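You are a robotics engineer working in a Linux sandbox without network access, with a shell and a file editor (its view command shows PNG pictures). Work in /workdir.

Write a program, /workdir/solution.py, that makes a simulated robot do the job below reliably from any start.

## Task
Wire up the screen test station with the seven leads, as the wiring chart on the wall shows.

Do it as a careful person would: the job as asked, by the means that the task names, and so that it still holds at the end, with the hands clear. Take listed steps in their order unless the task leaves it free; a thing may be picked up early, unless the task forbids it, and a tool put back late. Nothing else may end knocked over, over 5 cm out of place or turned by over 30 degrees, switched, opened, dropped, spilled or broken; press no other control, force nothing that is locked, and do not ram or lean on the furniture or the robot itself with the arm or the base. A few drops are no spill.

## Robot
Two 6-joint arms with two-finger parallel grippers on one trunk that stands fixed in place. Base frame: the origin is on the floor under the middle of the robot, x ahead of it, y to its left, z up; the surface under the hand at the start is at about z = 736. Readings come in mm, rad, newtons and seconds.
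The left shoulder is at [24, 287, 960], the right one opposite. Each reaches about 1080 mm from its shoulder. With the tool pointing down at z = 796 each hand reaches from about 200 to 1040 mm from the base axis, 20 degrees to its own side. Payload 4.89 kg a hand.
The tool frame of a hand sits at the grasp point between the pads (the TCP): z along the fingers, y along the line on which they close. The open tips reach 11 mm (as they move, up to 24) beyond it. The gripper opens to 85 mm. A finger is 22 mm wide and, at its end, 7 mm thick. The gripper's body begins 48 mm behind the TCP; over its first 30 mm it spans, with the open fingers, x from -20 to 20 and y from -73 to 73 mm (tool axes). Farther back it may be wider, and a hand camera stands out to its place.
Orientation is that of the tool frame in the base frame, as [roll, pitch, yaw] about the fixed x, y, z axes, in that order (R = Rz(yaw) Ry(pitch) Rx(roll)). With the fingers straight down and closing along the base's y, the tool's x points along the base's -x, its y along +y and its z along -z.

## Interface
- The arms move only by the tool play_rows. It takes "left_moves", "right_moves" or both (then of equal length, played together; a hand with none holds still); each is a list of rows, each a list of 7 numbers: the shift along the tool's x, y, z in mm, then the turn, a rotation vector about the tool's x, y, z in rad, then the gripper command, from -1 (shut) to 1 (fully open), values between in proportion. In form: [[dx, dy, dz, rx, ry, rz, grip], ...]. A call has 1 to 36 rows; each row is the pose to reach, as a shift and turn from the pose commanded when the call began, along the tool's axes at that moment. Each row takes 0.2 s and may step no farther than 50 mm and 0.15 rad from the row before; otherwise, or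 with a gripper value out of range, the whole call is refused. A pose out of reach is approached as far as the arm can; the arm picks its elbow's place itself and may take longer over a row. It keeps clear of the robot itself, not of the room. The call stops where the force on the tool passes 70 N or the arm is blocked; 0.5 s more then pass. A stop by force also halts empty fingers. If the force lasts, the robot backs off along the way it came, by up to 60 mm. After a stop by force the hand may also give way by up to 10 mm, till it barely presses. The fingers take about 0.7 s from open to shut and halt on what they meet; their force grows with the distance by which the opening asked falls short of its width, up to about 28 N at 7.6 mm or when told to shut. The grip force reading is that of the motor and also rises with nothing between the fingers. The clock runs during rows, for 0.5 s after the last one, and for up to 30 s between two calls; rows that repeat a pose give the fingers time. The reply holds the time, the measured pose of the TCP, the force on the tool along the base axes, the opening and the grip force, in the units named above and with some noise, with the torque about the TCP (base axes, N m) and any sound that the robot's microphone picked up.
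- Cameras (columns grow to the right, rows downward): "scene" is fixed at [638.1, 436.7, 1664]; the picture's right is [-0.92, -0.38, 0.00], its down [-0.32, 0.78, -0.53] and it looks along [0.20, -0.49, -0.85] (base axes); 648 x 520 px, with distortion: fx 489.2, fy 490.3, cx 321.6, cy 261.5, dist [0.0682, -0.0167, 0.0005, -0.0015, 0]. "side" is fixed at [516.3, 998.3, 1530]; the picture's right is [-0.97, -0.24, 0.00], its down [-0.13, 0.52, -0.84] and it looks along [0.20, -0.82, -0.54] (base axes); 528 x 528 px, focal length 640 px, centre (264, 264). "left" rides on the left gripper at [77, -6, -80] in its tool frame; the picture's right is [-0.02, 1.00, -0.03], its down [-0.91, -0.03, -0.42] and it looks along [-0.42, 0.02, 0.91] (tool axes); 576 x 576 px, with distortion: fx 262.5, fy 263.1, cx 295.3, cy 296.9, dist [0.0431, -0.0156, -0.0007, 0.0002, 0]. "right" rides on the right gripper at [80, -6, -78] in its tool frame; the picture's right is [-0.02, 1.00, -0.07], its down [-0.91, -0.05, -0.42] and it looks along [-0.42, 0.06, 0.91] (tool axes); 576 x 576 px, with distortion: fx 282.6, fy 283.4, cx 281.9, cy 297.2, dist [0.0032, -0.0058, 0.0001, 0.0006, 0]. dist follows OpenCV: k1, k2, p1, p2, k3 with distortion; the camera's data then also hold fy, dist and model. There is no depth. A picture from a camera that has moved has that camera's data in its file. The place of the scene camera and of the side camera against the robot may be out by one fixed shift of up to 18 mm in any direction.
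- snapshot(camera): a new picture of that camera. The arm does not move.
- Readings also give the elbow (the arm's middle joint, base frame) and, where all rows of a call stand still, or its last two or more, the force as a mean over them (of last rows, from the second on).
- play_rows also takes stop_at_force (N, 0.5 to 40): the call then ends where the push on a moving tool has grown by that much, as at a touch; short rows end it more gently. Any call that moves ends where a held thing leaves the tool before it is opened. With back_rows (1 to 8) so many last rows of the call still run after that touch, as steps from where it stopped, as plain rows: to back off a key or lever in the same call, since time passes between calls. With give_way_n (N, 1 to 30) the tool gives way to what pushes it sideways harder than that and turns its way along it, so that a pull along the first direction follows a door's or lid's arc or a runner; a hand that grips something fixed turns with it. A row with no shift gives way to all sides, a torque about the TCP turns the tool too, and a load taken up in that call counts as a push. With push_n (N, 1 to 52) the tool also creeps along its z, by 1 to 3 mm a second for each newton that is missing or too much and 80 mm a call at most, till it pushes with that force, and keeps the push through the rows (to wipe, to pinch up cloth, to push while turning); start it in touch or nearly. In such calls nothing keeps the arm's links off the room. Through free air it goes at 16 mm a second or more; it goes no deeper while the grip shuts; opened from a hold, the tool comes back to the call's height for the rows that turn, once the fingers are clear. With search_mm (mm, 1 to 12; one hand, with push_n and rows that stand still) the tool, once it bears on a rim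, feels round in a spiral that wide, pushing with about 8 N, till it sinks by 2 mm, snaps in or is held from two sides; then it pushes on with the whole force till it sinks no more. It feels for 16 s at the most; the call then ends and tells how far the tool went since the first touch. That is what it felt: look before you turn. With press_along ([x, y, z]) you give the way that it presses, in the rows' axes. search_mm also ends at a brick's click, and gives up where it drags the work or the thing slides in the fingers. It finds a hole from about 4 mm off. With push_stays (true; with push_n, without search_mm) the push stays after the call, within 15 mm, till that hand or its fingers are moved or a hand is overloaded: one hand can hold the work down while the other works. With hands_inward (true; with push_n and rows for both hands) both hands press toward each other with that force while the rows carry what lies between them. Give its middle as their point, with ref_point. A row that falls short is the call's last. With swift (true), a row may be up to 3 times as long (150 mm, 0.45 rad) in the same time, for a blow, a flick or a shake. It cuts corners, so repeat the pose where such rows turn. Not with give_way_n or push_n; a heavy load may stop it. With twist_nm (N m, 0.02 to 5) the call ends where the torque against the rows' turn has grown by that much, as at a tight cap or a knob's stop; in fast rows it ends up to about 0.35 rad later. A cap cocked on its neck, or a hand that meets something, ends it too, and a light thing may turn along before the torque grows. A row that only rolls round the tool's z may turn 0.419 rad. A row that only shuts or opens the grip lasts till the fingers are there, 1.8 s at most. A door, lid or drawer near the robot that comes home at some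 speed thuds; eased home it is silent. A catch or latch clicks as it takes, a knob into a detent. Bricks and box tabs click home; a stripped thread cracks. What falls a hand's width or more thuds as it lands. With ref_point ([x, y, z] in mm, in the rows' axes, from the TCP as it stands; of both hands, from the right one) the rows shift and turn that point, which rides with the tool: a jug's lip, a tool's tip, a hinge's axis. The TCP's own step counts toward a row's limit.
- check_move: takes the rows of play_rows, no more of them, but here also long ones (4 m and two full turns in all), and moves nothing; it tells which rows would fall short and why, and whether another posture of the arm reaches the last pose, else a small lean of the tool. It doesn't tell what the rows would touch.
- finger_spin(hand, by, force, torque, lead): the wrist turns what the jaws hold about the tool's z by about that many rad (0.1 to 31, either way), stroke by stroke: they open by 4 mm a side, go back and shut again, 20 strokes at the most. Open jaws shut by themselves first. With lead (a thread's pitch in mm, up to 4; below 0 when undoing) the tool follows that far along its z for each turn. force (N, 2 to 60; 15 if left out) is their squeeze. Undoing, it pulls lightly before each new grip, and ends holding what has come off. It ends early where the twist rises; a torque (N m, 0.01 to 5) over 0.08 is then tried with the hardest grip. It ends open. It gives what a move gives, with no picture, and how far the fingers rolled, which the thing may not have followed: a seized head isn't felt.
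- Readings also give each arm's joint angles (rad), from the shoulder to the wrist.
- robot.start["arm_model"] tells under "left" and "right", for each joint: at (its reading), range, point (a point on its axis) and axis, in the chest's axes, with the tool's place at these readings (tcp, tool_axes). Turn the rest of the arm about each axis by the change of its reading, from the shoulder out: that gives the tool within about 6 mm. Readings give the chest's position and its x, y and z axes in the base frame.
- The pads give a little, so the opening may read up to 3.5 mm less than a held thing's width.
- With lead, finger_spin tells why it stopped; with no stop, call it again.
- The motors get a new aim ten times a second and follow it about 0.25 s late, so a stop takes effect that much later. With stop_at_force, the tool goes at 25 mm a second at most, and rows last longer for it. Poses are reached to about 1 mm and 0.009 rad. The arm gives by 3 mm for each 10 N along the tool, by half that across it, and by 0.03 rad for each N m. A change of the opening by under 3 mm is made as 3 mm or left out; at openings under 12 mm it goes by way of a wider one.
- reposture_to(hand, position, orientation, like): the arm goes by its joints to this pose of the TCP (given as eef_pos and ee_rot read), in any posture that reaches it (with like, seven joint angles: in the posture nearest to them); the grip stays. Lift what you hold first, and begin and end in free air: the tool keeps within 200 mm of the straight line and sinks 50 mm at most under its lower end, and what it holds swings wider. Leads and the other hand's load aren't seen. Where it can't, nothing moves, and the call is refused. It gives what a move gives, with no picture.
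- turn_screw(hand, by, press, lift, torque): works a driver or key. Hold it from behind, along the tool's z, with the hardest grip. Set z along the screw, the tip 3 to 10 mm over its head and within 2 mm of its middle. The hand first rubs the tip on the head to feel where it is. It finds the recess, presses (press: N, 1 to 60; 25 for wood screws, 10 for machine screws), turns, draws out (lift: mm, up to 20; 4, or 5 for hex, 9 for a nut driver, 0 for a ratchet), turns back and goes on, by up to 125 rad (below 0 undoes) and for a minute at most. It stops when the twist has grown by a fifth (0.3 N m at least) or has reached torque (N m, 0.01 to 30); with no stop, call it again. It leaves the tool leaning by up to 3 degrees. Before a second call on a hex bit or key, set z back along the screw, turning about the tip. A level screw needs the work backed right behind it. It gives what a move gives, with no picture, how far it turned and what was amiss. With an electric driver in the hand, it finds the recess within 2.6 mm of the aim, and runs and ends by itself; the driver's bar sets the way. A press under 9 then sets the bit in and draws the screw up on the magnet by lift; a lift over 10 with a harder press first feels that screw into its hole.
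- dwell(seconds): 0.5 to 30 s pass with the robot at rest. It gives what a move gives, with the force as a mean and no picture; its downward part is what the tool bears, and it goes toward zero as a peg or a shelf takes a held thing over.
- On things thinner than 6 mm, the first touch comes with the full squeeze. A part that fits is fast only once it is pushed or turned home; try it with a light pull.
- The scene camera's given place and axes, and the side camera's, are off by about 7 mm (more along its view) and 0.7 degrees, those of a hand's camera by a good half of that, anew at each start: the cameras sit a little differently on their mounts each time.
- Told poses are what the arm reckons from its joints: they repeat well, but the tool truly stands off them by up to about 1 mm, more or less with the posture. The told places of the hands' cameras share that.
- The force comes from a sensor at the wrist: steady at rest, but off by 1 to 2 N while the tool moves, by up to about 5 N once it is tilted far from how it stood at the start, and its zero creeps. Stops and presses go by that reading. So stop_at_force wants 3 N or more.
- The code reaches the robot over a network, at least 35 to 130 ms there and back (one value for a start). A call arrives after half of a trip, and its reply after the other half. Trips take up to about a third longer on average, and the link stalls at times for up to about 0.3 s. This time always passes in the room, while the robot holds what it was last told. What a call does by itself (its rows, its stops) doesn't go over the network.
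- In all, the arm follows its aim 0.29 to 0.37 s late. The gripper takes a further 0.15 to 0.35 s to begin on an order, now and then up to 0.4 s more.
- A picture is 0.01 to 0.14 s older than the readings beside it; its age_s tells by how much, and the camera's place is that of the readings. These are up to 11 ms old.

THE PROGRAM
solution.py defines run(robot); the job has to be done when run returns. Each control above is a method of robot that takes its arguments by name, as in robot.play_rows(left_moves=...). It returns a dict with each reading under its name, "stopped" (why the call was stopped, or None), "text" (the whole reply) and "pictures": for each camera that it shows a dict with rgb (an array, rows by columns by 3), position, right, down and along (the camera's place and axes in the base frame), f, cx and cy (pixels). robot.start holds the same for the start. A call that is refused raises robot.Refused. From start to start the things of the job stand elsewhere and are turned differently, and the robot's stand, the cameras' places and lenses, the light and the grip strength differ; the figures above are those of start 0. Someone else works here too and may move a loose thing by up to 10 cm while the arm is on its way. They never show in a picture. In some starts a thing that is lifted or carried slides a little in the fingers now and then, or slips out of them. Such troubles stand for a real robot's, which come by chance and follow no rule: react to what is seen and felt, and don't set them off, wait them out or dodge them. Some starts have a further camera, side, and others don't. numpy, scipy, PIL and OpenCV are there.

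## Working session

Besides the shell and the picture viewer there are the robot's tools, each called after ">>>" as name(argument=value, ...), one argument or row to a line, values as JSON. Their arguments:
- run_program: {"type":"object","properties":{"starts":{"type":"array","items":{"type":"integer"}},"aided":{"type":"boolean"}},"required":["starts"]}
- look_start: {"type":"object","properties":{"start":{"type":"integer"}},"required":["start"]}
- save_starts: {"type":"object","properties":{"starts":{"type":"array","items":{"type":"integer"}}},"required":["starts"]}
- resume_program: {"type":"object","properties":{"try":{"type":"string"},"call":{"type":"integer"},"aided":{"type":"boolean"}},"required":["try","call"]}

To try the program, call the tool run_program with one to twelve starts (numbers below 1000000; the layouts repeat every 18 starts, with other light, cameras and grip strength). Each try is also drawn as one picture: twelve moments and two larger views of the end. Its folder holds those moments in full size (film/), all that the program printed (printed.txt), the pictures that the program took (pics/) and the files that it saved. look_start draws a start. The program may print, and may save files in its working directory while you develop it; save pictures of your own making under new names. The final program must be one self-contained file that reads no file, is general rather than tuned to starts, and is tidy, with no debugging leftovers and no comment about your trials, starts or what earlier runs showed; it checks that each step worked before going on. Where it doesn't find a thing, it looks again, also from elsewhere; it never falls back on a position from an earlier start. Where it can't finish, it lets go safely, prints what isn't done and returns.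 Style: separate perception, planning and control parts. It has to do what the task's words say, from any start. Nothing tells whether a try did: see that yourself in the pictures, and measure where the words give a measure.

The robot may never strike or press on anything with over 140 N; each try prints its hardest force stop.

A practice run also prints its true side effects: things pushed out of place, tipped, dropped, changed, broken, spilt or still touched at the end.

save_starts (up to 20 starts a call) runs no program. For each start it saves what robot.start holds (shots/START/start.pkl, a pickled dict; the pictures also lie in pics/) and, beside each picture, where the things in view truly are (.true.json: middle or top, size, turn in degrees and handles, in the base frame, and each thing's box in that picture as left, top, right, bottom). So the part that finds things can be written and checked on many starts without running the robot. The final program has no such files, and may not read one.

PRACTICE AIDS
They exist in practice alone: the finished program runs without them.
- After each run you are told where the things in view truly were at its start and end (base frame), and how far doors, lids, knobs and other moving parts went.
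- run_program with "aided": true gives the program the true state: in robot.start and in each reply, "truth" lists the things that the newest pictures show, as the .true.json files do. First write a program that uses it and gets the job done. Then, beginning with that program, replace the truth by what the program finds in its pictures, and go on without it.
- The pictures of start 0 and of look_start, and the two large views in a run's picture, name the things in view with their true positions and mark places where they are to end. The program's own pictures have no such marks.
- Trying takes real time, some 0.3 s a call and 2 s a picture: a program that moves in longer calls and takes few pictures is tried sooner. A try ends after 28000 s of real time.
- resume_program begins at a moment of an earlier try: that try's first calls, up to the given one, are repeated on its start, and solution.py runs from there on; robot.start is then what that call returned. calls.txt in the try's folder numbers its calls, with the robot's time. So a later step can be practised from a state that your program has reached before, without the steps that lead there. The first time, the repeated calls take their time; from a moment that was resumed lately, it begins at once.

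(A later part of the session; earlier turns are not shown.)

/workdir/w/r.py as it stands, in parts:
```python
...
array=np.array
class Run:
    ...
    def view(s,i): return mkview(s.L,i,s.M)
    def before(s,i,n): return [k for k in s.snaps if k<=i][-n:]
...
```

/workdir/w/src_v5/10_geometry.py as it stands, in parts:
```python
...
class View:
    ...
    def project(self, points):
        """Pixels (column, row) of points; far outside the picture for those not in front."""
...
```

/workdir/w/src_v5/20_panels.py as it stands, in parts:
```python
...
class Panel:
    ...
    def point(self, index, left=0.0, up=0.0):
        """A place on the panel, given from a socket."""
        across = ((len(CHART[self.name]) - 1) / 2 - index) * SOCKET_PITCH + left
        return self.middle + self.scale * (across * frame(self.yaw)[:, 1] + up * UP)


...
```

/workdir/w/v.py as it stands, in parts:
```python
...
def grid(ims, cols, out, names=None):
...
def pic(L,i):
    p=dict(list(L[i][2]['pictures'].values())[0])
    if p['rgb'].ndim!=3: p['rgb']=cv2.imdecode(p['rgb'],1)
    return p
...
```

```bash
cd /workdir && cat src/50_control.py
```

```text
# --------------------------------------------------------------------------------------
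# Control
# --------------------------------------------------------------------------------------

PINCH_FORCE = 19.0      # N; the push that a plug takes without sliding in the fingers
PRESS_FORCE = 50.0      # N; the hardest push on a plug's back


class Arm:
    """One arm with its gripper and camera. readings is shared by both arms."""

    def __init__(self, robot, hand, readings):
        self.robot, self.hand, self.readings = robot, hand, readings
        self.opening = 85.0
        self.mount = np.zeros(6)
        self.clicks = 0
        self.eye = self.axes.T @ (self.look().position - self.position)

    @property
    def position(self):
        return np.array(self.readings[self.hand + "_eef_pos"], float)

    @property
    def axes(self):
        return Rotation.from_euler("xyz", self.readings[self.hand + "_ee_rot"]).as_matrix()

    @property
    def force(self):
        return np.array(self.readings[self.hand + "_contact_force"], float)

    @property
    def width(self):
        return float(self.readings[self.hand + "_grip_width"])

    @property
    def holding(self):
        return self.opening == 0.0 and self.width > 1.5

    def look(self):
        picture = self.robot.snapshot(camera=self.hand)["pictures"][self.hand]
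        return View(picture, self.mount, gripper_parts(self.position, self.axes, self.width))

    def play(self, steps, **options):
        """Play (shift, turn) steps in the tool's axes; returns why they stopped, or None."""
        grip = float(np.clip(self.opening / 42.5 - 1.0, -1.0, 1.0))
        rows = [[*map(float, shift), *map(float, turn), grip] for shift, turn in steps]
        reply = self.robot.play_rows(**{self.hand + "_moves": rows}, **options)
        self.readings.update(reply)
        self.clicks += any(sound in str(reply.get("heard")) for sound in ("snap", "click"))
        if reply["stopped"] or "heard" in reply["text"]: print("   >>", reply["stopped"], self.force, reply.get("heard"))  #D
        return reply["stopped"]

    def follow(self, poses, stride=40.0, rest=1, **options):
        """Go through (position, axes) poses in straight lines, then rest for some rows."""
        origin, axes = self.position, self.axes
        path, here, turned = [], origin, axes
        for there, target in poses:
            turn = Rotation.from_matrix(turned.T @ target).as_rotvec()
            count = int(max(np.linalg.norm(there - here) / stride, np.linalg.norm(turn) / 0.12)) + 1
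            path += [(here + share * (there - here), turned @ Rotation.from_rotvec(share * turn).as_matrix())
                     for share in np.arange(1, count + 1) / count]
            here, turned = there, target
        path += path[-1:] * rest
        for first in range(0, len(path), 36):
            part = path[first:first + 36]
            stopped = self.play([(axes.T @ (place - origin), Rotation.from_matrix(axes.T @ turned).as_rotvec())
                                 for place, turned in part], **options)
            if stopped:
                return stopped
            origin, axes = part[-1]
        return None

    def move(self, position, axes, **options):
        return self.follow([(np.asarray(position, float), axes)], **options)

    def shift(self, offset, **options):
        return self.move(self.position + offset, self.axes, **options)

    def grip(self, opening):
        self.opening = opening
        return self.play([(np.zeros(3), np.zeros(3))] * 2)

    def rise(self, height, **options):
        """Draw the tool back along the fingers till the TCP is at least that high."""
        fingers = self.axes[:, 2]
        return self.shift(fingers * max(height - self.position[2], 0.0) / fingers[2], **options)

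    def look_from(self, eye, axes):
        """A picture with the tool in these axes and the camera as near to eye as the arm reaches."""
        position = eye - axes @ self.eye
        outward = from_shoulder(self.hand, position, axes) * [1, 1, 0]
        self.move(position - max(overreach(self.hand, position, axes), 0) * outward / np.linalg.norm(outward), axes)
        return self.look()


def feel_table(arm, spot):
    """The table's height at a clear spot, by a light touch; None if it is not felt."""
    arm.opening = 20.0
    axes, over = tool_frame(), spot + (fingertip_reach(arm.opening) + 4) * UP
    arm.move(over + 40 * UP, axes)
    height = None
    if not arm.move(over, axes, stride=5, stop_at_force=5):
        idle = arm.force
        for _ in range(8):
            arm.shift(-1.5 * UP)
            print("   touch", (arm.position[2] - lowest_fingertip(arm.axes, arm.width) - spot[2]).round(2), arm.force - idle)  #D
            if (arm.force - idle)[2] > 2.5:
                height = arm.position[2] - lowest_fingertip(arm.axes, arm.width)
                break
    arm.rise(spot[2] + TRAVEL_HEIGHT)
    return height


def hover(arm, grasp):
    """Bring the fingers over the place where they are to go down."""
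    arm.opening, target = grasp.opening, grasp.position
    if grasp.entry is not None:
        arm.opening, target = 0.0, target + grasp.entry[1] * grasp.axes[:, 1]
    arm.follow([(target - back * grasp.axes[:, 2], grasp.axes) for back in (110, 56)], stride=30)


def part_cords(arm, grasp):
    """Come down at the entry, sweep aside what hangs over the thing to take, and open; False if that is stopped."""
    way = [(grasp.position + grasp.axes @ (grasp.entry * [1, share, 1]), grasp.axes) for share in (1, 1, 1, 0)]
    if arm.follow(way, stride=5, stop_at_force=5):
        print("! parting stopped", arm.axes.T @ (arm.position - grasp.position), grasp.entry)  #D
        return False
    arm.grip(grasp.opening)
    print("parted", grasp.entry, arm.force)  #D
    return True


def close_on(arm, grasp):
    """Go down around a plug or its cord and pinch it; returns whether something is held."""
    arm.move(grasp.position, grasp.axes, stride=5, stop_at_force=5)
    print("down", arm.axes.T @ (arm.position - grasp.position), arm.force, "opening %.1f/%.1f" % (arm.width, grasp.opening))  #D
    if np.linalg.norm(grasp.position - arm.position) < 4.5:
        arm.grip(0.0)
    return arm.holding


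def ease_off(arm):
    """Give way to whatever pulls on the hand."""
    for _ in range(4):
        if np.linalg.norm(arm.force) > 3:
            arm.shift(6 * arm.force / np.linalg.norm(arm.force), stop_at_force=5)


def carry(arm, poses):
    """Move a held lead gently, and ease off where it snags; returns whether it arrived."""
    if not arm.follow(poses, stride=15, stop_at_force=7):
        return arm.holding
    print("! carry stopped", arm.readings["stopped"][11:70], arm.force, arm.width)  #D
    ease_off(arm)
    return False


def let_go(arm, obstacles, height):
    """Open, so widely that no springy cord stays in the fingers, and rise; shake off a cord that catches."""
    def open_to(widest):
        least = max(arm.width + 8 * arm.holding, 13.0)
        arm.grip(next((opening for opening in np.arange(widest, least, -4)
                       if not hand_hits(obstacles, arm.position, arm.axes, opening)), least))

    open_to(max(arm.width + 12, 26.0))
    for opening in (13.0, 45.0, 13.0, 60.0, 13.0):
        if not arm.rise(max(height - 45, arm.position[2] + 20), stride=15, stop_at_force=5):
            break
        print("! caught", arm.force, arm.position)  #D
        pull = arm.force * [1, 1, 0]
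        ease_off(arm)
        arm.grip(13.0)
        open_to(opening)
        arm.shift(20 * pull / max(np.linalg.norm(pull), 1.0), stop_at_force=4)
    open_to(60.0)
    arm.rise(height, stride=15, stop_at_force=5)


def relax(arm, idle):
    """Take the load off a plug that is held in its socket; idle is the force reading without load."""
    for _ in range(7):
        load = arm.force - idle
        if np.linalg.norm(load) > 3.5:
            arm.shift(load * min(0.2, 6 / np.linalg.norm(load)), rest=0)


def push_in(arm, held, seat):
    """Push a pinched plug along its socket till it clicks or the pinch takes no more; feel for the
    opening if it meets the rim. Returns whether the plug has gone in, if only part of the way."""
    idle, clicks, searches, extra = arm.force, arm.clicks, 2, 2
    for _ in range(50):
        error = seat.axes.T @ (seat.tip - held.carried(arm.position, arm.axes).tip)
        push, *sideways = seat.axes.T @ (idle - arm.force)
        clicked = arm.clicks > clicks
        inside = clicked or error[0] < held.size[2] - 2.5
        print("   push", -error, seat.axes.T @ (arm.force - idle), arm.width, clicked)  #D
        extra -= clicked
        if push > 11 and searches and not inside:
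            searches -= 1
            arm.play([(np.zeros(3), np.zeros(3))] * 5, push_n=16, search_mm=5,
                     press_along=[float(part) for part in arm.axes.T @ seat.axes[:, 0]])
            print("searched", held.colour, [l for l in arm.readings["text"].splitlines() if "first touch" in l])  #D
        elif extra < 0 or push > PINCH_FORCE or error[0] < -1.5 or not arm.holding:
            break
        else:
            steer = -0.1 * beyond(sideways, 3.0)
            if error[0] > held.size[2] + 1.5 and push < 2:
                steer = 0.6 * error[1:]
            arm.shift(seat.axes @ [1.5 if push < 14 else 1.0, *steer], rest=0)
    relax(arm, idle)
    print("   rest", seat.axes.T @ (held.carried(arm.position, arm.axes).tip - seat.tip), seat.axes.T @ (arm.force - idle))  #D
    if arm.clicks == clicks: print("! no click", held.colour, error, round(push))  #D
    return inside


def press_home(arm, plug, seat, clicked):
    """Straighten a plug that sticks in its socket, held just behind its body, and push on its back till it
    clicks. The hand is kept on the socket's axis, and rocks the plug if it jams. A plug that has clicked
    before and has only been nudged gets a lighter push."""
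    held, idle, clicks = plug.seen_from(arm.position, arm.axes), arm.force, arm.clicks
    home, axes = tool_pose(held, seat)
    arm.move(home - plug.gap_to(seat) * seat.axes[:, 0], axes, stride=2, stop_at_force=12)
    most, aims = PRESS_FORCE, [(0, 0), (0, 1.5), (0, -1.5), (1.5, 0), (-1.5, 0), (0, 3), (0, -3)]
    if clicked and plug.gap_to(seat) < 2.5:
        most, aims = 0.6 * PRESS_FORCE, aims[:1]
    for _ in range(45):
        error, push = seat.axes.T @ (home - arm.position), (idle - arm.force) @ seat.axes[:, 0]
        print("   push", -error, seat.axes.T @ (arm.force - idle), arm.width, arm.clicks > clicks)  #D
        if push > most:
            del aims[0]
        if arm.clicks > clicks or not aims or error[0] < -8 or not arm.holding:
            break
        arm.shift(seat.axes @ [1.5 * (push <= most), *0.8 * (error[1:] + aims[0])], rest=0)
    relax(arm, idle)
    print("   rest", seat.axes.T @ (arm.position - home), seat.axes.T @ (arm.force - idle))  #D
    print("! pressed", arm.clicks > clicks, -error, round(push), arm.width)  #D
```

```bash
cd /workdir && cat src/30_leads.py src/35_station.py
```

```text
# --------------------------------------------------------------------------------------
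# Perception: plugs and cords
# --------------------------------------------------------------------------------------

BODY_LENGTH = 27.0
RELIEF_LENGTH = 10.0
# Width and height of each plug's body, and the length of its metal tip.
PLUG_SIZES = {"red": (11.6, 11.6, 9.0), "yellow": (15.6, 9.6, 8.5),
              "green": (11.6, 11.6, 13.0), "blue": (19.3, 10.6, 8.5)}


@dataclass(eq=False)
class Plug:
    """A plug's pose: the middle of its body, and axes whose x points to its tip."""
    colour: str
    centre: np.ndarray
    axes: np.ndarray
    scale: float = 1.0
    quality: float = 0.0

    @property
    def size(self):
        return self.scale * np.array(PLUG_SIZES[self.colour])

    @property
    def is_round(self):
        return self.size[0] == self.size[1]

    @property
    def angles(self):
        """Yaw, pitch and roll, as frame() takes them; a plug is the same either way up."""
        yaw, dip, roll = Rotation.from_matrix(self.axes).as_euler("ZYX", degrees=True)
        return np.array([yaw, -dip, 0.0 if self.is_round else wrap(2 * roll) / 2])

    def along(self, distance):
        return self.centre + self.scale * distance * self.axes[:, 0]

    @property
    def tip(self):
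        return self.along(BODY_LENGTH / 2 + PLUG_SIZES[self.colour][2])

    @property
    def tail(self):
        return self.along(-BODY_LENGTH / 2 - RELIEF_LENGTH)

    def gap_to(self, seat):
        """How far the body's front stands back from that of a seated plug."""
        return (seat.along(BODY_LENGTH / 2) - self.along(BODY_LENGTH / 2)) @ seat.axes[:, 0]

    def solids(self):
        """The corner points of the body and of the strain relief, both convex."""
        turns = np.radians(np.arange(11.25, 360, 22.5))
        circle = np.column_stack([np.zeros_like(turns), np.cos(turns), np.sin(turns)])
        width, height, _ = PLUG_SIZES[self.colour]
        radius, end = (width / 2 if self.is_round else 1.5), BODY_LENGTH / 2
        flats = np.sign(circle) * [0, width / 2 - radius, height / 2 - radius]
        bevel = 0.4 if self.is_round else 0.9
        body = [flats + circle * (radius - inset) + [side * (end - bevel + inset), 0, 0]
                for side in (-1, 1) for inset in (0, bevel)]
        relief = [circle * 3.8 - [end - 1, 0, 0], circle * 2.5 - [end + RELIEF_LENGTH, 0, 0]]
        return [self.centre + self.scale * np.vstack(rings) @ self.axes.T for rings in (body, relief)]

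    def marks(self):
        """Points spread through the body and along the strain relief."""
        width, height, _ = PLUG_SIZES[self.colour]
        points = [*itertools.product(span(12, 4), width * span(0.44, 0.22), (-0.35 * height, 0.35 * height)),
                  *itertools.product(np.arange(-28, -15, 3), span(1.7, 1.7), [0])]
        return self.centre + self.scale * np.array(points) @ self.axes.T

    def outline_distance(self, view, pixels):
        return np.minimum(*(hull_distance(view.project(solid), pixels) for solid in self.solids()))

    def carried(self, origin, axes):
        """This plug, given in the frame (origin, axes), as seen from outside that frame."""
        return replace(self, centre=origin + axes @ self.centre, axes=axes @ self.axes)

    def seen_from(self, origin, axes):
        """This plug in the frame (origin, axes)."""
        return self.carried(-axes.T @ origin, axes.T)


def fit_plug(guess, views, slack, blurs=(4.0, 2.0, 0.0)):
    """Match a plug's outline to its colour in the views.

    slack tells how far the guess may be out: along and about its own axes, and in scale.
    """
    slack = np.array(slack, float)

    def moved(change):
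        change = change * slack
        turn = Rotation.from_rotvec(change[3:6] * [not guess.is_round, 1, 1], degrees=True).as_matrix()
        return replace(guess, centre=guess.centre + guess.axes @ change[:3], axes=guess.axes @ turn,
                       scale=guess.scale + change[6])

    def rim_pixels(plug, view, blur):
        corners = view.project(np.vstack(plug.solids()))
        low = np.clip(corners.min(axis=0) - 12, 0, view.value.shape[::-1]).astype(int)
        high = np.clip(corners.max(axis=0) + 12, 0, view.value.shape[::-1]).astype(int)
        pixels = np.mgrid[low[0]:high[0], low[1]:high[1]].reshape(2, -1).T
        pixels = pixels[np.abs(plug.outline_distance(view, pixels)) < 2.5 + 2 * blur][::1 + int(blur)]
        at = pixels[:, 1], pixels[:, 0]
        own = view.masks[plug.colour]
        hidden = cv2.dilate(view.coloured - own, np.ones((3, 3)))[at]
        seen = cv2.GaussianBlur(own, (0, 0), blur / 2) if blur else own
        return view, pixels, seen[at], ramp(hidden, 0.6, 0.2) * ramp(view.value[at], 0.03, 0.15) * view.clear[at]

    def mismatch(plug, rims, blur):
        return np.concatenate([
            weight * (ramp(plug.outline_distance(view, pixels), 1.1 + blur, -1.1 - blur) - seen)
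            for view, pixels, seen, weight in rims])

    change = np.zeros(7)
    for blur in blurs:
        rims = [rim_pixels(moved(change), view, blur) for view in views]
        change = optimize.least_squares(lambda trial: np.append(mismatch(moved(trial), rims, blur), trial),
                                        change, method="lm", ftol=1e-4, x_scale=1.0, max_nfev=120).x
    plug = moved(change)
    rims = [rim_pixels(plug, view, 0.0) for view in views]
    wrong = np.sum(np.abs(mismatch(plug, rims, 0.0)) > 0.5)
    return replace(plug, quality=1.0 - 2.0 * (wrong + 1) / (sum(rim[3].sum() for rim in rims) + 2))


def coverage(plug, views):
    """The share of a plug's body that shows its colour; what hides it counts in part."""
    points = plug.centre + 0.75 * (plug.solids()[0][None] - plug.centre)
    own, coloured, clear = np.hstack([[view.sample(image, points)[0] for image in
                                       (view.masks[plug.colour], view.coloured, view.clear)] for view in views])
    return np.mean(np.maximum((own + coloured) / 2, 0.75 * (1 - clear)))


@functools.cache
def plug_templates(colour, yaw):
    """Where, seen from above, a plug's colour must be and where it must not be; 1 mm cells."""
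    cells = lattice(np.zeros(3), [1, 0, 0], span(32), [0, 1, 0], span(32)) @ frame(yaw)
    along, across, half, end = cells[..., 0], np.abs(cells[..., 1]), PLUG_SIZES[colour][0] / 2, BODY_LENGTH / 2
    regions = ((np.abs(along) < end - 0.5) & (across < half - 0.3),
               (np.abs(along + end + 8) < 7) & (across < 2.2),
               (np.abs(along - end - 6) < 3.5) & (across < half),
               (np.abs(along + end + 7) < 4) & (across > 4.8) & (across < max(half, 7.5)),
               (np.abs(along) < end) & (np.abs(across - half - 3) < 1.5))
    body, tail, front, shoulders, sides = (region / np.float32(region.sum()) for region in regions)
    return 0.8 * body + 0.2 * tail, 0.5 * front + 0.2 * shoulders + 0.3 * sides


def spot_plugs(view, points, colours, seated):
    """Loose plugs that a view shows on a level plane of points, 1 mm apart along base x and y."""
    free = np.ones_like(view.value)
    for solid in (solid for plug in seated for solid in replace(plug, scale=1.15).solids()):
        view.blank(free, solid)
    coloured, *layers = cv2.split(view.sample(
        np.dstack([view.coloured] + [view.masks[colour] * free for colour in colours]), points))
    yaws, found = np.arange(-180, 180, 7.5), []
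    for colour, own in zip(colours, layers):
        thick = cv2.distanceTransform((own > 0.5).astype(np.uint8), cv2.DIST_L2, 5) > 3.7
        patches, _ = ndimage.label(cv2.dilate(thick.astype(np.uint8), np.ones((15, 15))))
        maybe, own = np.pad(0.4 * own + 0.6 * coloured, 32), np.pad(own, 32)
        for rows, columns in ndimage.find_objects(patches):
            window = np.s_[rows.start:rows.stop + 64, columns.start:columns.stop + 64]
            scores = []
            for inside, outside in (plug_templates(colour, yaw) for yaw in yaws):
                covered, shown, spilt = (cv2.matchTemplate(image[window], template, cv2.TM_CCORR)
                                         for image, template in ((maybe, inside), (own, inside), (own, outside)))
                scores.append(np.minimum(covered, 1.6 * shown) - spilt)
            best, turn = np.max(scores, axis=0), np.argmax(scores, axis=0)
            for at in map(tuple, np.argwhere((best > 0.5) & (best == ndimage.maximum_filter(best, 9)))):
                found.append(Plug(colour, points[rows, columns][at].copy(), frame(yaws[turn[at]]),
                                  quality=float(best[at])))
    return found


def distinct(plugs):
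    """The plugs, best first, without those that repeat a better one."""
    kept = []
    for plug in sorted(plugs, key=lambda plug: -plug.quality):
        if not any(other.colour == plug.colour
                   and np.all(np.abs((plug.centre - other.centre) @ other.axes) < [22, 0.75 * other.size[0], 9])
                   for other in kept):
            kept.append(plug)
    return kept


def find_drift(marks, heading, lengthwise, colour, view):
    """How a thing with these points on it has been pushed over the table: across its heading, and
    by at most lengthwise along it. Returns (origin, axes): its point p now lies at origin + axes @ p."""
    evidence, middle = view.clear * (view.masks[colour] + view.coloured - 1), marks.mean(axis=0)
    along, across, _ = frame(heading).T
    shifts, turns = lattice(np.zeros(3), along, span(lengthwise), across, span(24)).reshape(-1, 3), span(30, 5)
    scores = [view.sample(evidence, middle + (marks - middle) @ frame(turn).T + shifts[:, None]).mean(axis=1)
              - np.linalg.norm(shifts, axis=1) / 100 - abs(turn) / 300 for turn in turns]
    turn, shift = np.unravel_index(np.argmax(scores), np.shape(scores))
    return middle + shifts[shift] - frame(turns[turn]) @ middle, frame(turns[turn])


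def cord_courses(plug, shown, dips=(0.0,)):
    """Yields the likeliest courses of a plug's cord and their costs, 4 mm longer each time.

    shown(points) tells how much places look like the cord; dips are the bends up and down to try.
    """
    bends = np.array(list(itertools.product(np.arange(-24, 25, 8.0), dips)))
    courses, headings, costs = plug.tail[None, None], plug.angles[None, :2] * [1, -1] + [180, 0], np.zeros(1)
    while True:
        headings = headings[:, None] + bends
        yaws, pitches = np.moveaxis(np.radians(headings), -1, 0)
        ends = courses[:, -1:] + 4.0 * np.dstack([np.cos(yaws) * np.cos(pitches), np.sin(yaws) * np.cos(pitches),
                                                  np.sin(pitches)])
        costs = (costs[:, None] + np.sum((bends / 40) ** 2, axis=1) + 3 * (1 - shown(ends))).ravel()
        headings, ends, order = headings.reshape(-1, 2), ends.reshape(-1, 3), np.argsort(costs)
        states = np.rint(np.column_stack([ends / 2, headings / 16])) @ [1e12, 1e9, 1e6, 1e3, 1]
        keep = order[np.sort(np.unique(states[order], return_index=True)[1])[:250 * len(dips)]]
        courses = np.concatenate([courses[keep // len(bends)], ends[keep, None]], axis=1)
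        headings, costs = headings[keep], costs[keep]
        yield courses, costs


def cord_links(plug, plugs, views):
    """For each of the plugs, how badly a cord on the table leads to it from this one; 0 to 1."""
    images = [0.3 * view.masks[plug.colour] + 0.7 * view.coloured for view in views]
    tails, least = np.array([other.tail for other in plugs]), np.ones(len(plugs))

    def shown(points):
        return np.max([view.sample(image, points) for view, image in zip(views, images)], axis=0)

    for courses, costs in itertools.islice(cord_courses(plug, shown), 50, 130):
        misses = np.linalg.norm(courses[:, -1:] - tails, axis=-1)
        least = np.minimum(least, (costs[:, None] + 3 * misses).min(axis=0) / 150)
    return least


def trace_cord(plug, views, table, count):
    """So many points along a plug's cord in space, from close views, and how well each is seen."""
    disc = cv2.getStructuringElement(cv2.MORPH_ELLIPSE, (11, 11))
    thin = [cv2.morphologyEx(view.masks[plug.colour], cv2.MORPH_TOPHAT, disc) for view in views]
    images = [cv2.GaussianBlur(view.clear * (own + 1.5 * view.coloured - 1.5), (0, 0), 1.0)
              for view, own in zip(views, thin)]

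    def shown(points):
        return (np.mean([view.sample(image, points) for view, image in zip(views, images)], axis=0)
                - ramp(points[..., 2], table + 2, table - 2) - (points[..., 2] - table) / 500)

    courses, _ = next(itertools.islice(cord_courses(plug, shown, (-8.0, 0.0, 8.0)), count - 2, None))
    return courses[0], shown(courses[:1])[0]


# --------------------------------------------------------------------------------------
# Perception: the station and what lies before it
# --------------------------------------------------------------------------------------

SOCKET_HEIGHT = 38.8
DEVICE_HEIGHT = 82.0


@dataclass(eq=False)
class Socket:
    device: str
    index: int
    lead: tuple
    filled: bool = False
    clicked: bool = False
    misfit: float = 0.0
    presses: int = 0

    def __str__(self):
        return f"{self.lead[0]} lead {self.lead[1]} in the {self.device}"

    @property
    def done(self):
        """Whether its plug has clicked and is still home. Each press since then outweighs some of what is seen."""
        return self.filled and self.clicked and self.misfit < min(0.5 + 0.5 * self.presses, 1.5)


@dataclass(eq=False)
class End:
    """A loose end of a lead: where its plug was last known to be, and how it has fared."""
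    lead: tuple
    plug: Plug
    seen: bool = False
    overlaid: bool = False
    tries: int = 0
    hardship: float = 0.0
    failed_holds: list = field(default_factory=list)
    bad_places: list = field(default_factory=list)


class Station:
    """The row of devices. panels and table hold what each hand has measured for itself.

    Its own frame lies on the table under the generator's middle socket, x into the devices.
    """

    def __init__(self, panels):
        generator = panels["left"]["pattern generator"]
        self.panels, self.scale = panels, generator.scale
        self.yaw, self.axes = generator.yaw, frame(generator.yaw)
        self.origin = generator.middle - SOCKET_HEIGHT * UP
        self.table = dict.fromkeys(HANDS, self.origin[2])
        self.sockets = [Socket(device, *entry) for device, row in CHART.items() for entry in enumerate(row)]
        self.left_end, self.right_end = self.lane(self.sockets[0]), self.lane(self.sockets[-1])

    def point(self, ahead, left, up=0.0):
        return self.origin + self.axes @ [ahead, left, up]

    def local(self, points):
        return (points - self.origin) @ self.axes

    def hands(self, socket):
        return [hand for hand in HANDS if socket.device in self.panels[hand]]

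    def seat(self, socket, hand=None):
        """The pose of a plug that is home in the socket."""
        panel = self.panels[hand or self.hands(socket)[0]][socket.device]
        axes = frame(panel.yaw)
        return Plug(socket.lead[0], panel.point(socket.index) - self.scale * BODY_LENGTH / 2 * axes[:, 0],
                    axes, self.scale)

    def lane(self, socket):
        """How far to the left a socket lies."""
        return self.local(self.seat(socket).centre)[1]

    def sockets_of(self, lead):
        return [socket for socket in self.sockets if socket.lead == lead]

    def seated(self, but=None):
        return [self.seat(socket) for socket in self.sockets if socket.filled and socket is not but]

    def obstacles(self, but=None):
        """Points on the devices' fronts and tops, and on the plugs in all sockets but the one named."""
        row = self.axes[:, 1], np.arange(self.right_end - 45, self.left_end + 50, 6.0)
        front = lattice(self.origin, *row, UP, np.arange(DEVICE_HEIGHT, 0, -8.0))
        top = lattice(self.point(0, 0, DEVICE_HEIGHT + 10), *row, self.axes[:, 0], np.arange(20, 140, 15.0))
        plugs = [lattice(plug.centre, plug.axes[:, 0], np.arange(-13.5, 14, 5), plug.axes[:, 1],
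                         plug.size[0] * span(0.5, 0.5)) for plug in self.seated(but)]
        tails = [plug.along(-distance) for plug in self.seated(but) for distance in (18, 23)]
        return np.vstack([part.reshape(-1, 3) for part in (front, top, *plugs, *tails)])


def nearest_views(views, point, count):
    return sorted(views, key=lambda view: np.linalg.norm(view.position - point))[:count]


def looks_filled(seat, views):
    """Whether views from afar show a plug in or near its seat."""
    views = nearest_views(views, seat.centre, 2)
    plug = fit_plug(seat, views, [6, 1.5, 0.3, 1, 3, 10, 1e-3], (2.0, 0.0))
    return abs(plug.gap_to(seat)) < 5 and coverage(plug, views) > 0.7


def measure_stuck_plug(seat, views):
    """The pose of a plug that sticks in its socket, part of the way in and maybe askew."""
    guesses = [replace(seat, centre=seat.along(BODY_LENGTH / 2) - (BODY_LENGTH / 2 + 4) * axes[:, 0], axes=axes)
               for axes in (seat.axes @ frame(yaw, pitch) for pitch in (0, 10, 20) for yaw in (0, -10, 10))]
    return fit_plug(max(guesses, key=lambda guess: coverage(guess, views)), views, [3, 1.5, 1.5, 1e-3, 6, 6, 1e-3],
                    (2.0, 0.0))


def seating_error(seat, views):
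    """How far a plug is from home, a tilt included, by the nearest close views; infinite if it is not there."""
    views = nearest_views(views, seat.centre, 3)
    plug = measure_stuck_plug(seat, views)
    tilt = np.linalg.norm((plug.angles - seat.angles)[:2])
    print("seat", seat.colour, "%.1f" % plug.gap_to(seat), plug.angles - seat.angles, "q %.2f c %.2f" % (plug.quality, coverage(plug, views)))  #D
    return plug.gap_to(seat) + 0.1 * beyond(tilt, 5.0) if coverage(plug, views) > 0.65 else np.inf


def find_loose_plugs(views, station, colours):
    """The plugs that lie before the station, as if they lay flat on the table; best first."""
    found = []
    for view in views:
        points = lattice([*view.position[:2], station.origin[2] + 7], [1, 0, 0], np.arange(-70, 290.0),
                         [0, 1, 0], span(290))
        for plug in spot_plugs(view, points, colours, station.seated()):
            ahead, left, _ = station.local(plug.centre)
            if ahead < 25 and station.right_end - 260 < left < station.left_end + 230:
                slant = np.linalg.norm((plug.centre - view.position)[:2])
                found.append(replace(plug, quality=plug.quality - slant / 5000))
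    return distinct(found)


def name_ends(plugs, views, station):
    """Pair the plugs by their cords, and give each lead to the nearest sockets of its colour."""
    ends = [End(socket.lead, station.seat(socket)) for socket in station.sockets]
    for colour in COLOURS:
        own = [end for end in ends if end.lead[0] == colour]
        found = [plug for plug in plugs if plug.colour == colour][:len(own)]
        links = np.array([cord_links(plug, found, views) for plug in found])
        print(colour, [(station.local(p.centre)[:2], round(p.quality, 2)) for p in found], (100 * links).astype(int).tolist())  #D

        def cost(choice):
            way = sum(np.linalg.norm(end.plug.centre - plug.centre) for end, plug in zip(choice, found))
            return way / 1000 + sum(min(links[i, j], links[j, i]) - 0.7
                                    for i, j in itertools.combinations(range(len(found)), 2)
                                    if choice[i].lead == choice[j].lead)

        for end, plug in zip(min(itertools.permutations(own, len(found)), key=cost), found):
            for other in own:
                if other.lead == end.lead and not other.seen:
                    other.plug = plug
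            end.seen = True
    return ends


def track_ends(ends, plugs):
    """Match newly found plugs to the ends, so that as few as possible have moved."""
    for colour in COLOURS:
        own = [end for end in ends if end.lead[0] == colour]
        found = [plug for plug in plugs if plug.colour == colour]
        costs = [[np.log1p(np.linalg.norm((plug.centre - end.plug.centre)[:2]) / 15) - 10 * plug.quality
                  - 0.1 * end.seen for plug in found] for end in own]
        pairs = dict(zip(*optimize.linear_sum_assignment(np.reshape(costs, (len(own), len(found))))))
        for at, end in enumerate(own):
            end.seen = at in pairs
            if end.seen:
                end.plug = found[pairs[at]]


def raise_plug(flat, sight, views, station):
    """The full pose of a plug that was spotted along a line of sight, as if it lay flat."""
    fits = []
    for roll in (0,) if flat.is_round else (0, -35, 35, -75, 75):
        guesses = [replace(flat, centre=flat.centre + sight * rise / sight[2], axes=flat.axes @ frame(0, pitch, roll),
                           scale=station.scale, quality=-(rise + abs(pitch)) / 2000)
                   for rise in np.arange(-1.5, 48, 3) for pitch in (0, -20, 20, -40, 40)]
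        guess = max(guesses, key=lambda guess: coverage(guess, views) + guess.quality)
        fits.append(fit_plug(guess, views, [3, 3, 3, 15, 10, 10, 0.002], (2.0, 0.0)))
        if fits[0].quality > 0.85 and station.local(fits[0].centre)[2] < 7.5:
            break
    print("guess", len(views), [(round(station.local(f.centre)[2], 1), round(f.angles[2]), round(f.quality, 2)) for f in fits])  #D
    return max(fits, key=lambda fit: fit.quality + 0.01 * (fit is fits[0]))


def measure_plug(rough, views, station):
    """A plug's full pose, from a close view on each side and one from above; None if it is not there.
    Also returns the views that show it: one from the side may be blocked."""
    def miss(plug):
        return np.linalg.norm(plug.centre - rough.centre)

    points = lattice(rough.centre, [1, 0, 0], span(70), [0, 1, 0], span(70))
    spotted = [(plug.quality - miss(plug) / 60 + 0.2 * (view is views[-1]), plug, view) for view in views
               for plug in distinct(spot_plugs(view, points, [rough.colour], station.seated())) if miss(plug) < 45]
    if not spotted:
        return None, views
    _, flat, view = max(spotted, key=lambda entry: entry[0])
    fits = []
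    for some in (views, views[1:], views[::2]):
        fits.append((raise_plug(flat, view.position - flat.centre, some, station), some))
        if fits[0][0].quality > 0.72:
            break
    return max(fits, key=lambda fit: fit[0].quality + 0.15 * len(fit[1]))


def settle_plug(plug, views, table):
    """Refine a plug's pose, and lay it on the table if it lies flat as far as the views tell."""
    plug = fit_plug(plug, views, [3, 3, 3, 15, 10, 10, 0.002], (0.0,))
    yaw, pitch, roll = plug.angles
    lying = table + plug.size[1] / 2
    print("settle", plug.colour, "dz %.2f" % (plug.centre[2] - lying), plug.angles, round(plug.scale, 3), round(plug.quality, 2))  #D
    if abs(pitch) > 3.5 or abs(roll) > 15 or plug.centre[2] > lying + 1.2:
        return plug
    flat = replace(plug, centre=np.append(plug.centre[:2], lying), axes=frame(yaw))
    return fit_plug(flat, views, [3, 3, 1e-3, 1e-3, 1e-3, 10, 1e-3], (0.0,))


def table_map(views, station):
    """Places on the table before the sockets, and how far each lies from anything on or over the table,
    and from what lies on it."""
    cell = 2.0
    points = lattice(station.point(0, 0, 3), station.axes[:, 0], np.arange(-460, -20, cell),
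                     station.axes[:, 1], np.arange(station.right_end - 100, station.left_end + 60, cell))
    busy = np.max([view.sample(view.busy * view.clear, points) for view in views], axis=0) > 0.5
    bare = np.max([view.sample((1 - view.busy) * view.clear, points) for view in views], axis=0) > 0.8
    return points, *(cell * cv2.distanceTransform(np.uint8(np.pad(free[1:-1, 1:-1], 1)), cv2.DIST_L2, 5)
                     for free in (~busy, ~busy | bare))


def plug_in_hand(held, view, position, axes):
    """Where the hand's own camera sees a held plug, in the tool's frame."""
    seen = fit_plug(held.carried(position, axes), [view], [4, 1, 0.05, 0.05, 0.05, 2, 1e-3])
    return seen.seen_from(position, axes)


def cord_on_tip(plug, view):
    """Whether the hand's own camera sees a cord lie across the front of a plug that is held before a panel."""
    alongs = np.arange(6, 25.0)
    points = lattice(plug.centre + plug.size[1] / 2 * UP, plug.axes[:, 0], alongs, plug.axes[:, 1], span(4))
    own, coloured, chroma = (view.sample(image, points)
                             for image in (view.masks[plug.colour], view.coloured, view.chroma))
    cord = (coloured - own * (alongs < 19)[:, None] > 0.5) & (chroma > 0.15)
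    if cord.sum() > 3: print("! cord on tip", cord.sum())  #D
    return cord.sum() > 15
```

```bash
cd /workdir/w && cat r.py st.py | head -150; python3 st.py 20/31 700 1400
```

```text
import sys,re; sys.path.insert(0,'/workdir/w')
from v import *
import sol
from sol import *
array=np.array
class Run:
    def __init__(s,d):
        if not d.startswith('runs'): a,b=d.split('/'); d=f'/workdir/runs/{int(a):03d}_start{b}'
        s.d=d; s.L=loadlog(d,False); s.lines=[(int(m[1]),m[2]) for l in open(d+'/debug.txt') if (m:=re.match(r'\[(\d+) \d+s\] (.*)',l))]
        ex=[t for n,t in s.lines if t.startswith('EXACT')]
        if ex:
            M,P=eval(ex[0][6:]); s.M={h:array(m) for h,m in M.items()}; P={h:{n:Panel(n,array(m),y,k) for n,(m,y,k) in p.items()} for h,p in P.items()}
        else:
            s.M={};P={}
            for h,t in zip(HANDS,[t for n,t in s.lines if t.startswith('calib')]):
                m=re.search(r'\[([^\]]*)\] ([\d.]+) (\[.*)',t); s.M[h]=array(m[1].split(),float)
                P[h]={n:Panel(n,c,y,float(m[2])) for n,(c,y) in zip(PANELS_OF[h],eval(m[3]))}
        s.st=Station(P)
        for n,t in s.lines:
            if t.startswith('table') and 'None' not in t: s.st.table[t.split()[1]]=float(t.split()[2])
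        s.snaps=[i for i,(n,kw,r) in enumerate(s.L) if n=='snapshot']
    def view(s,i): return mkview(s.L,i,s.M)
    def before(s,i,n): return [k for k in s.snaps if k<=i][-n:]
    def at(s,i):
        f=[t for n,t in s.lines if n<=i and t.startswith('FILLED')]
        if f:
            for k,c in zip(s.st.sockets,f[-1].split()[1]): k.filled=c=='1'
        return s.st
    def find(s,pre): return [(n,t) for n,t in s.lines if t.startswith(pre)]
    def mosaic(s,i,cell=2.,n=6,v=(470,-530),u=(50,-520)):
        st=s.st; P=lattice(st.origin+12*UP,st.axes[:,0],np.arange(u[0],u[1],-cell),st.axes[:,1],np.arange(v[0],v[1],-cell))
        best=np.full(P.shape[:2],1e9); out=np.zeros(P.shape)
        for k in s.before(i,n):
            w=s.view(k); c=np.linalg.norm((P-w.position-[70,0,0])[...,:2],axis=-1)+1000*(w.sample(w.clear,P)<.99)+(w.position[2]-st.origin[2])*2
            m=c<best; out[m]=w.sample(cv2.GaussianBlur(w.rgb,(0,0),cell*.3),P)[m]; best[m]=c[m]
        return out*190
if __name__=='__main__':
    R=Run(sys.argv[2])
    if sys.argv[1]=='m':
        S=[n for n,t in R.lines if t.startswith(('STEP','! STEP'))]+[R.find('survey')[-1][0]]
        if len(sys.argv)>3: S=[n for n in S if int(sys.argv[3])<=n<=int(sys.argv[4])]
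        cols=5 if len(S)>20 else 4 if len(S)>9 else 3 if len(S)>4 else 2
        if len(sys.argv)>5:
            v={'l':(420,-80),'r':(60,-440)}[sys.argv[5]]; cols=6 if len(S)>15 else 5 if len(S)>8 else 4
            grid([R.mosaic(n,cols*.3,v=v,u=(30,-370)) for n in S],cols,'/workdir/w/o.png',S)
        else: grid([R.mosaic(n,cols*.53) for n in S],cols,'/workdir/w/o.png',S)
    if sys.argv[1]=='p':
        S=[k for k in R.snaps if int(sys.argv[3])<=k<=int(sys.argv[4])]
        grid([pic(R.L,k)['rgb'][::-1,::-1] for k in S],min(3,len(S)),'/workdir/w/o.png',S)
    if sys.argv[1]=='i':
        S=[R.before(int(a),1)[0] for a in sys.argv[3:]]
        grid([pic(R.L,k)['rgb'][::-1,::-1] for k in S],min(3,len(S)),'/workdir/w/o.png',S)
import sys,re
a,b=sys.argv[1].split('/'); lo,hi=(map(int,sys.argv[2:4]) if len(sys.argv)>3 else (0,9999))
o=''
for l in open(f'/workdir/runs/{int(a):03d}_start{b}/debug.txt'):
    m=re.match(r'\[(\d+) \d+s\] (.*)',l)
    if not m or not lo<=int(m[1])<=hi: continue
    t=re.sub(r'\.\d*|[\'(),]','',m[2]); t=re.sub(r' +',' ',t).replace('[ ','[').replace(' ]',']').replace('pattern generator','gen')
    if 'STEP' in t: o+='\n'+m[1]+' '+re.sub(r'\[.*\] -> |STEP ','',t)
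    elif t.startswith(('plug','park','!')): o+=' | '+(t[:15] if 'carry' in t else t[:70])
    elif 'heard' in t and 'None' in t: o+=' '+t.split()[-1][:-1].upper()
print(o)

735 yellow B gen right | plug [-106 -301 4] [-69 0 2] 0 hold -10 True 8 [0 20 -9]
753 yellow B driver B right | plug [-120 -318 6] [-58 -0 10] 0 hold -35 False 8 [0 -20 -9]
771 yellow B gen right | plug [-106 -301 4] [-69 -0 3] 0 hold -27 False 8 [0 20 -7] | park [-100 -92 3] 23 72 45 0
803 yellow B gen right | plug [-89 -116 10] [-14 -24 0] 0 hold -3 True 1 [0 20 -16] | ! missed yellow B -3 21
836 yellow B gen right | plug [-80 -185 9] [-39 -21 -2] 0 hold -6 True 1 [0 -20 -15] | ! missed yellow B -6 22
869 yellow B gen right | plug [-92 -154 10] [-21 -21 5] 0 hold -10 True 3 [0 -20 -14] | ! carry stopped | park [-142 -120 3] 19 28 0 0 | ! caught [2 -1 -1] [633 -161 829]
914 yellow B gen right | plug [-127 -130 9] [-10 -17 -3] 0 hold -3 True 0 [0 -20 -15] | ! missed yellow B -3 22
947 yellow B driver B right | plug [-26 -241 5] [-5 -1 1] 0 hold -35 False 8 [0 24 -9] | park [-90 -184 3] 23 37 0 0
979 yellow B driver B right | plug [-87 -182 6] [3 -1 3] 0 hold -3 True 0 None
1025 yellow B gen right | plug [-117 -121 11] [-26 -22 5] 0 hold -6 True 1 [0 -20 -15] | ! missed yellow B -6 22
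1057 yellow B gen right | plug [-104 -89 13] [-11 -26 27] 0 hold 5 False 7 [0 -22 -23] | ! missed yellow B 5 24
1090 yellow B gen right | plug [-96 -88 12] [-24 -24 0] 0 hold -3 True 4 [0 -20 -16] | ! rough yellow B -3 4 23 | ! carry stopped
1127 yellow B gen right | plug [-87 -73 13] [-15 -26 19] 0 hold 13 False 11 [0 18 -24] | ! rough yellow B 13 11 15 | park [-150 -66 3] 23 41 0 -40 | ! caught [3 -1 0] [652 -70 814]
1169 yellow B gen right | plug [-107 -90 13] [-24 -31 -3] 0 hold -139 False 11 [0 20 -9] | ! rough yellow B -139 11 3 | park [-188 -98 3] 27 29 0 0
1201 yellow B gen right | plug [-151 -114 14] [77 -0 -57] 0 hold -83 False 11 None | ! rough yellow B -83 11 3 | park [-194 -192 3] 23 29 -53 40
1230 yellow B gen right | plug [-185 -165 15] [23 -26 -89] 0 hold -27 False 10 [0 -20 -18] | park [-226 -132 3] 32 51 0 -40
1262 yellow B gen right | plug [-210 -130 14] [63 -25 -85] 0 hold -6 False 6 None | park [-236 -82 3] 43 47 -39 40
1291 yellow B gen right | plug [-229 -81 14] [77 -24 -79] 0 hold -6 False 7 [0 -20 -18] | park [-196 -48 3] 24 33 -52 40
1323 yellow B gen right | plug [-193 -47 14] [65 -24 -78] 0 hold -3 False 6 None | park [-154 -12 3] 23 42 -40 -40
1352 yellow B gen right | plug [-146 -21 14] [47 -24 88] 0 hold 13 False 8 None | park [-102 1 3] 24 37 -23 -40
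1381 yellow B gen right | plug [-100 -21 15] [29 -26 75] 0 hold -91 False 12 [0 6 -12] | ! rough yellow B -91 12 3 | park [-140 35 3] 35 67 -5 -40
```

```bash
cd /workdir/w && python3 r.py m 20/31 600 1420 r && echo ok
```

```text
ok
```

View /workdir/w/o.png

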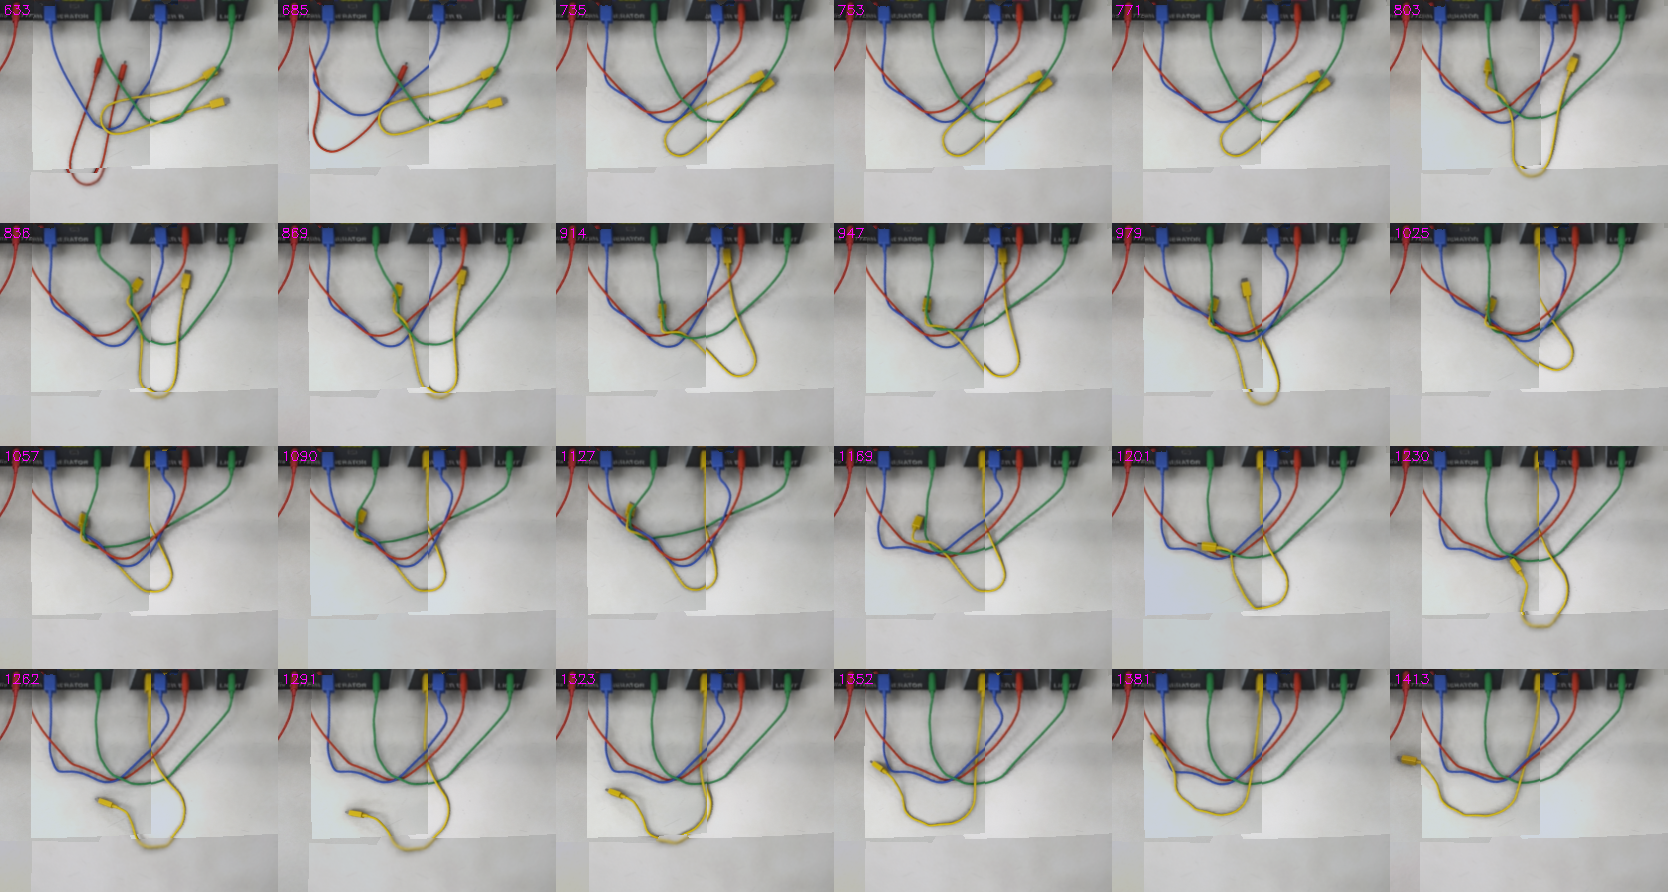

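```bash
cd /workdir/w && cat > c1.py <<'E'
from r import *
R=Run(sys.argv[1])
out=[];names=[]
for c in map(int,sys.argv[2:]):
    n,t=[(n,t) for n,t in R.lines if n>=c and t.startswith(('plug','! no grasp'))][0]
    p=R.st.point(*array(re.search(r'\[([^\]]*)\]',t)[1].split(),float))
    for k in R.before(n,3):
        w=R.view(k); x,y=w.project(p).astype(int); im=np.pad(pic(R.L,k)['rgb'],((150,150),(150,150),(0,0)))
        out.append(cv2.resize(im[y+150-110:y+150+70,x+150-90:x+150+90][::-1,::-1],None,fx=1.5,fy=1.5,interpolation=cv2.INTER_CUBIC)); names.append(k)
grid(out,6,'/workdir/w/o.png',names)
E
python3 c1.py 20/31 771 803 914 1025 1169 1201 1262 1323
```

```text
(no output)
```

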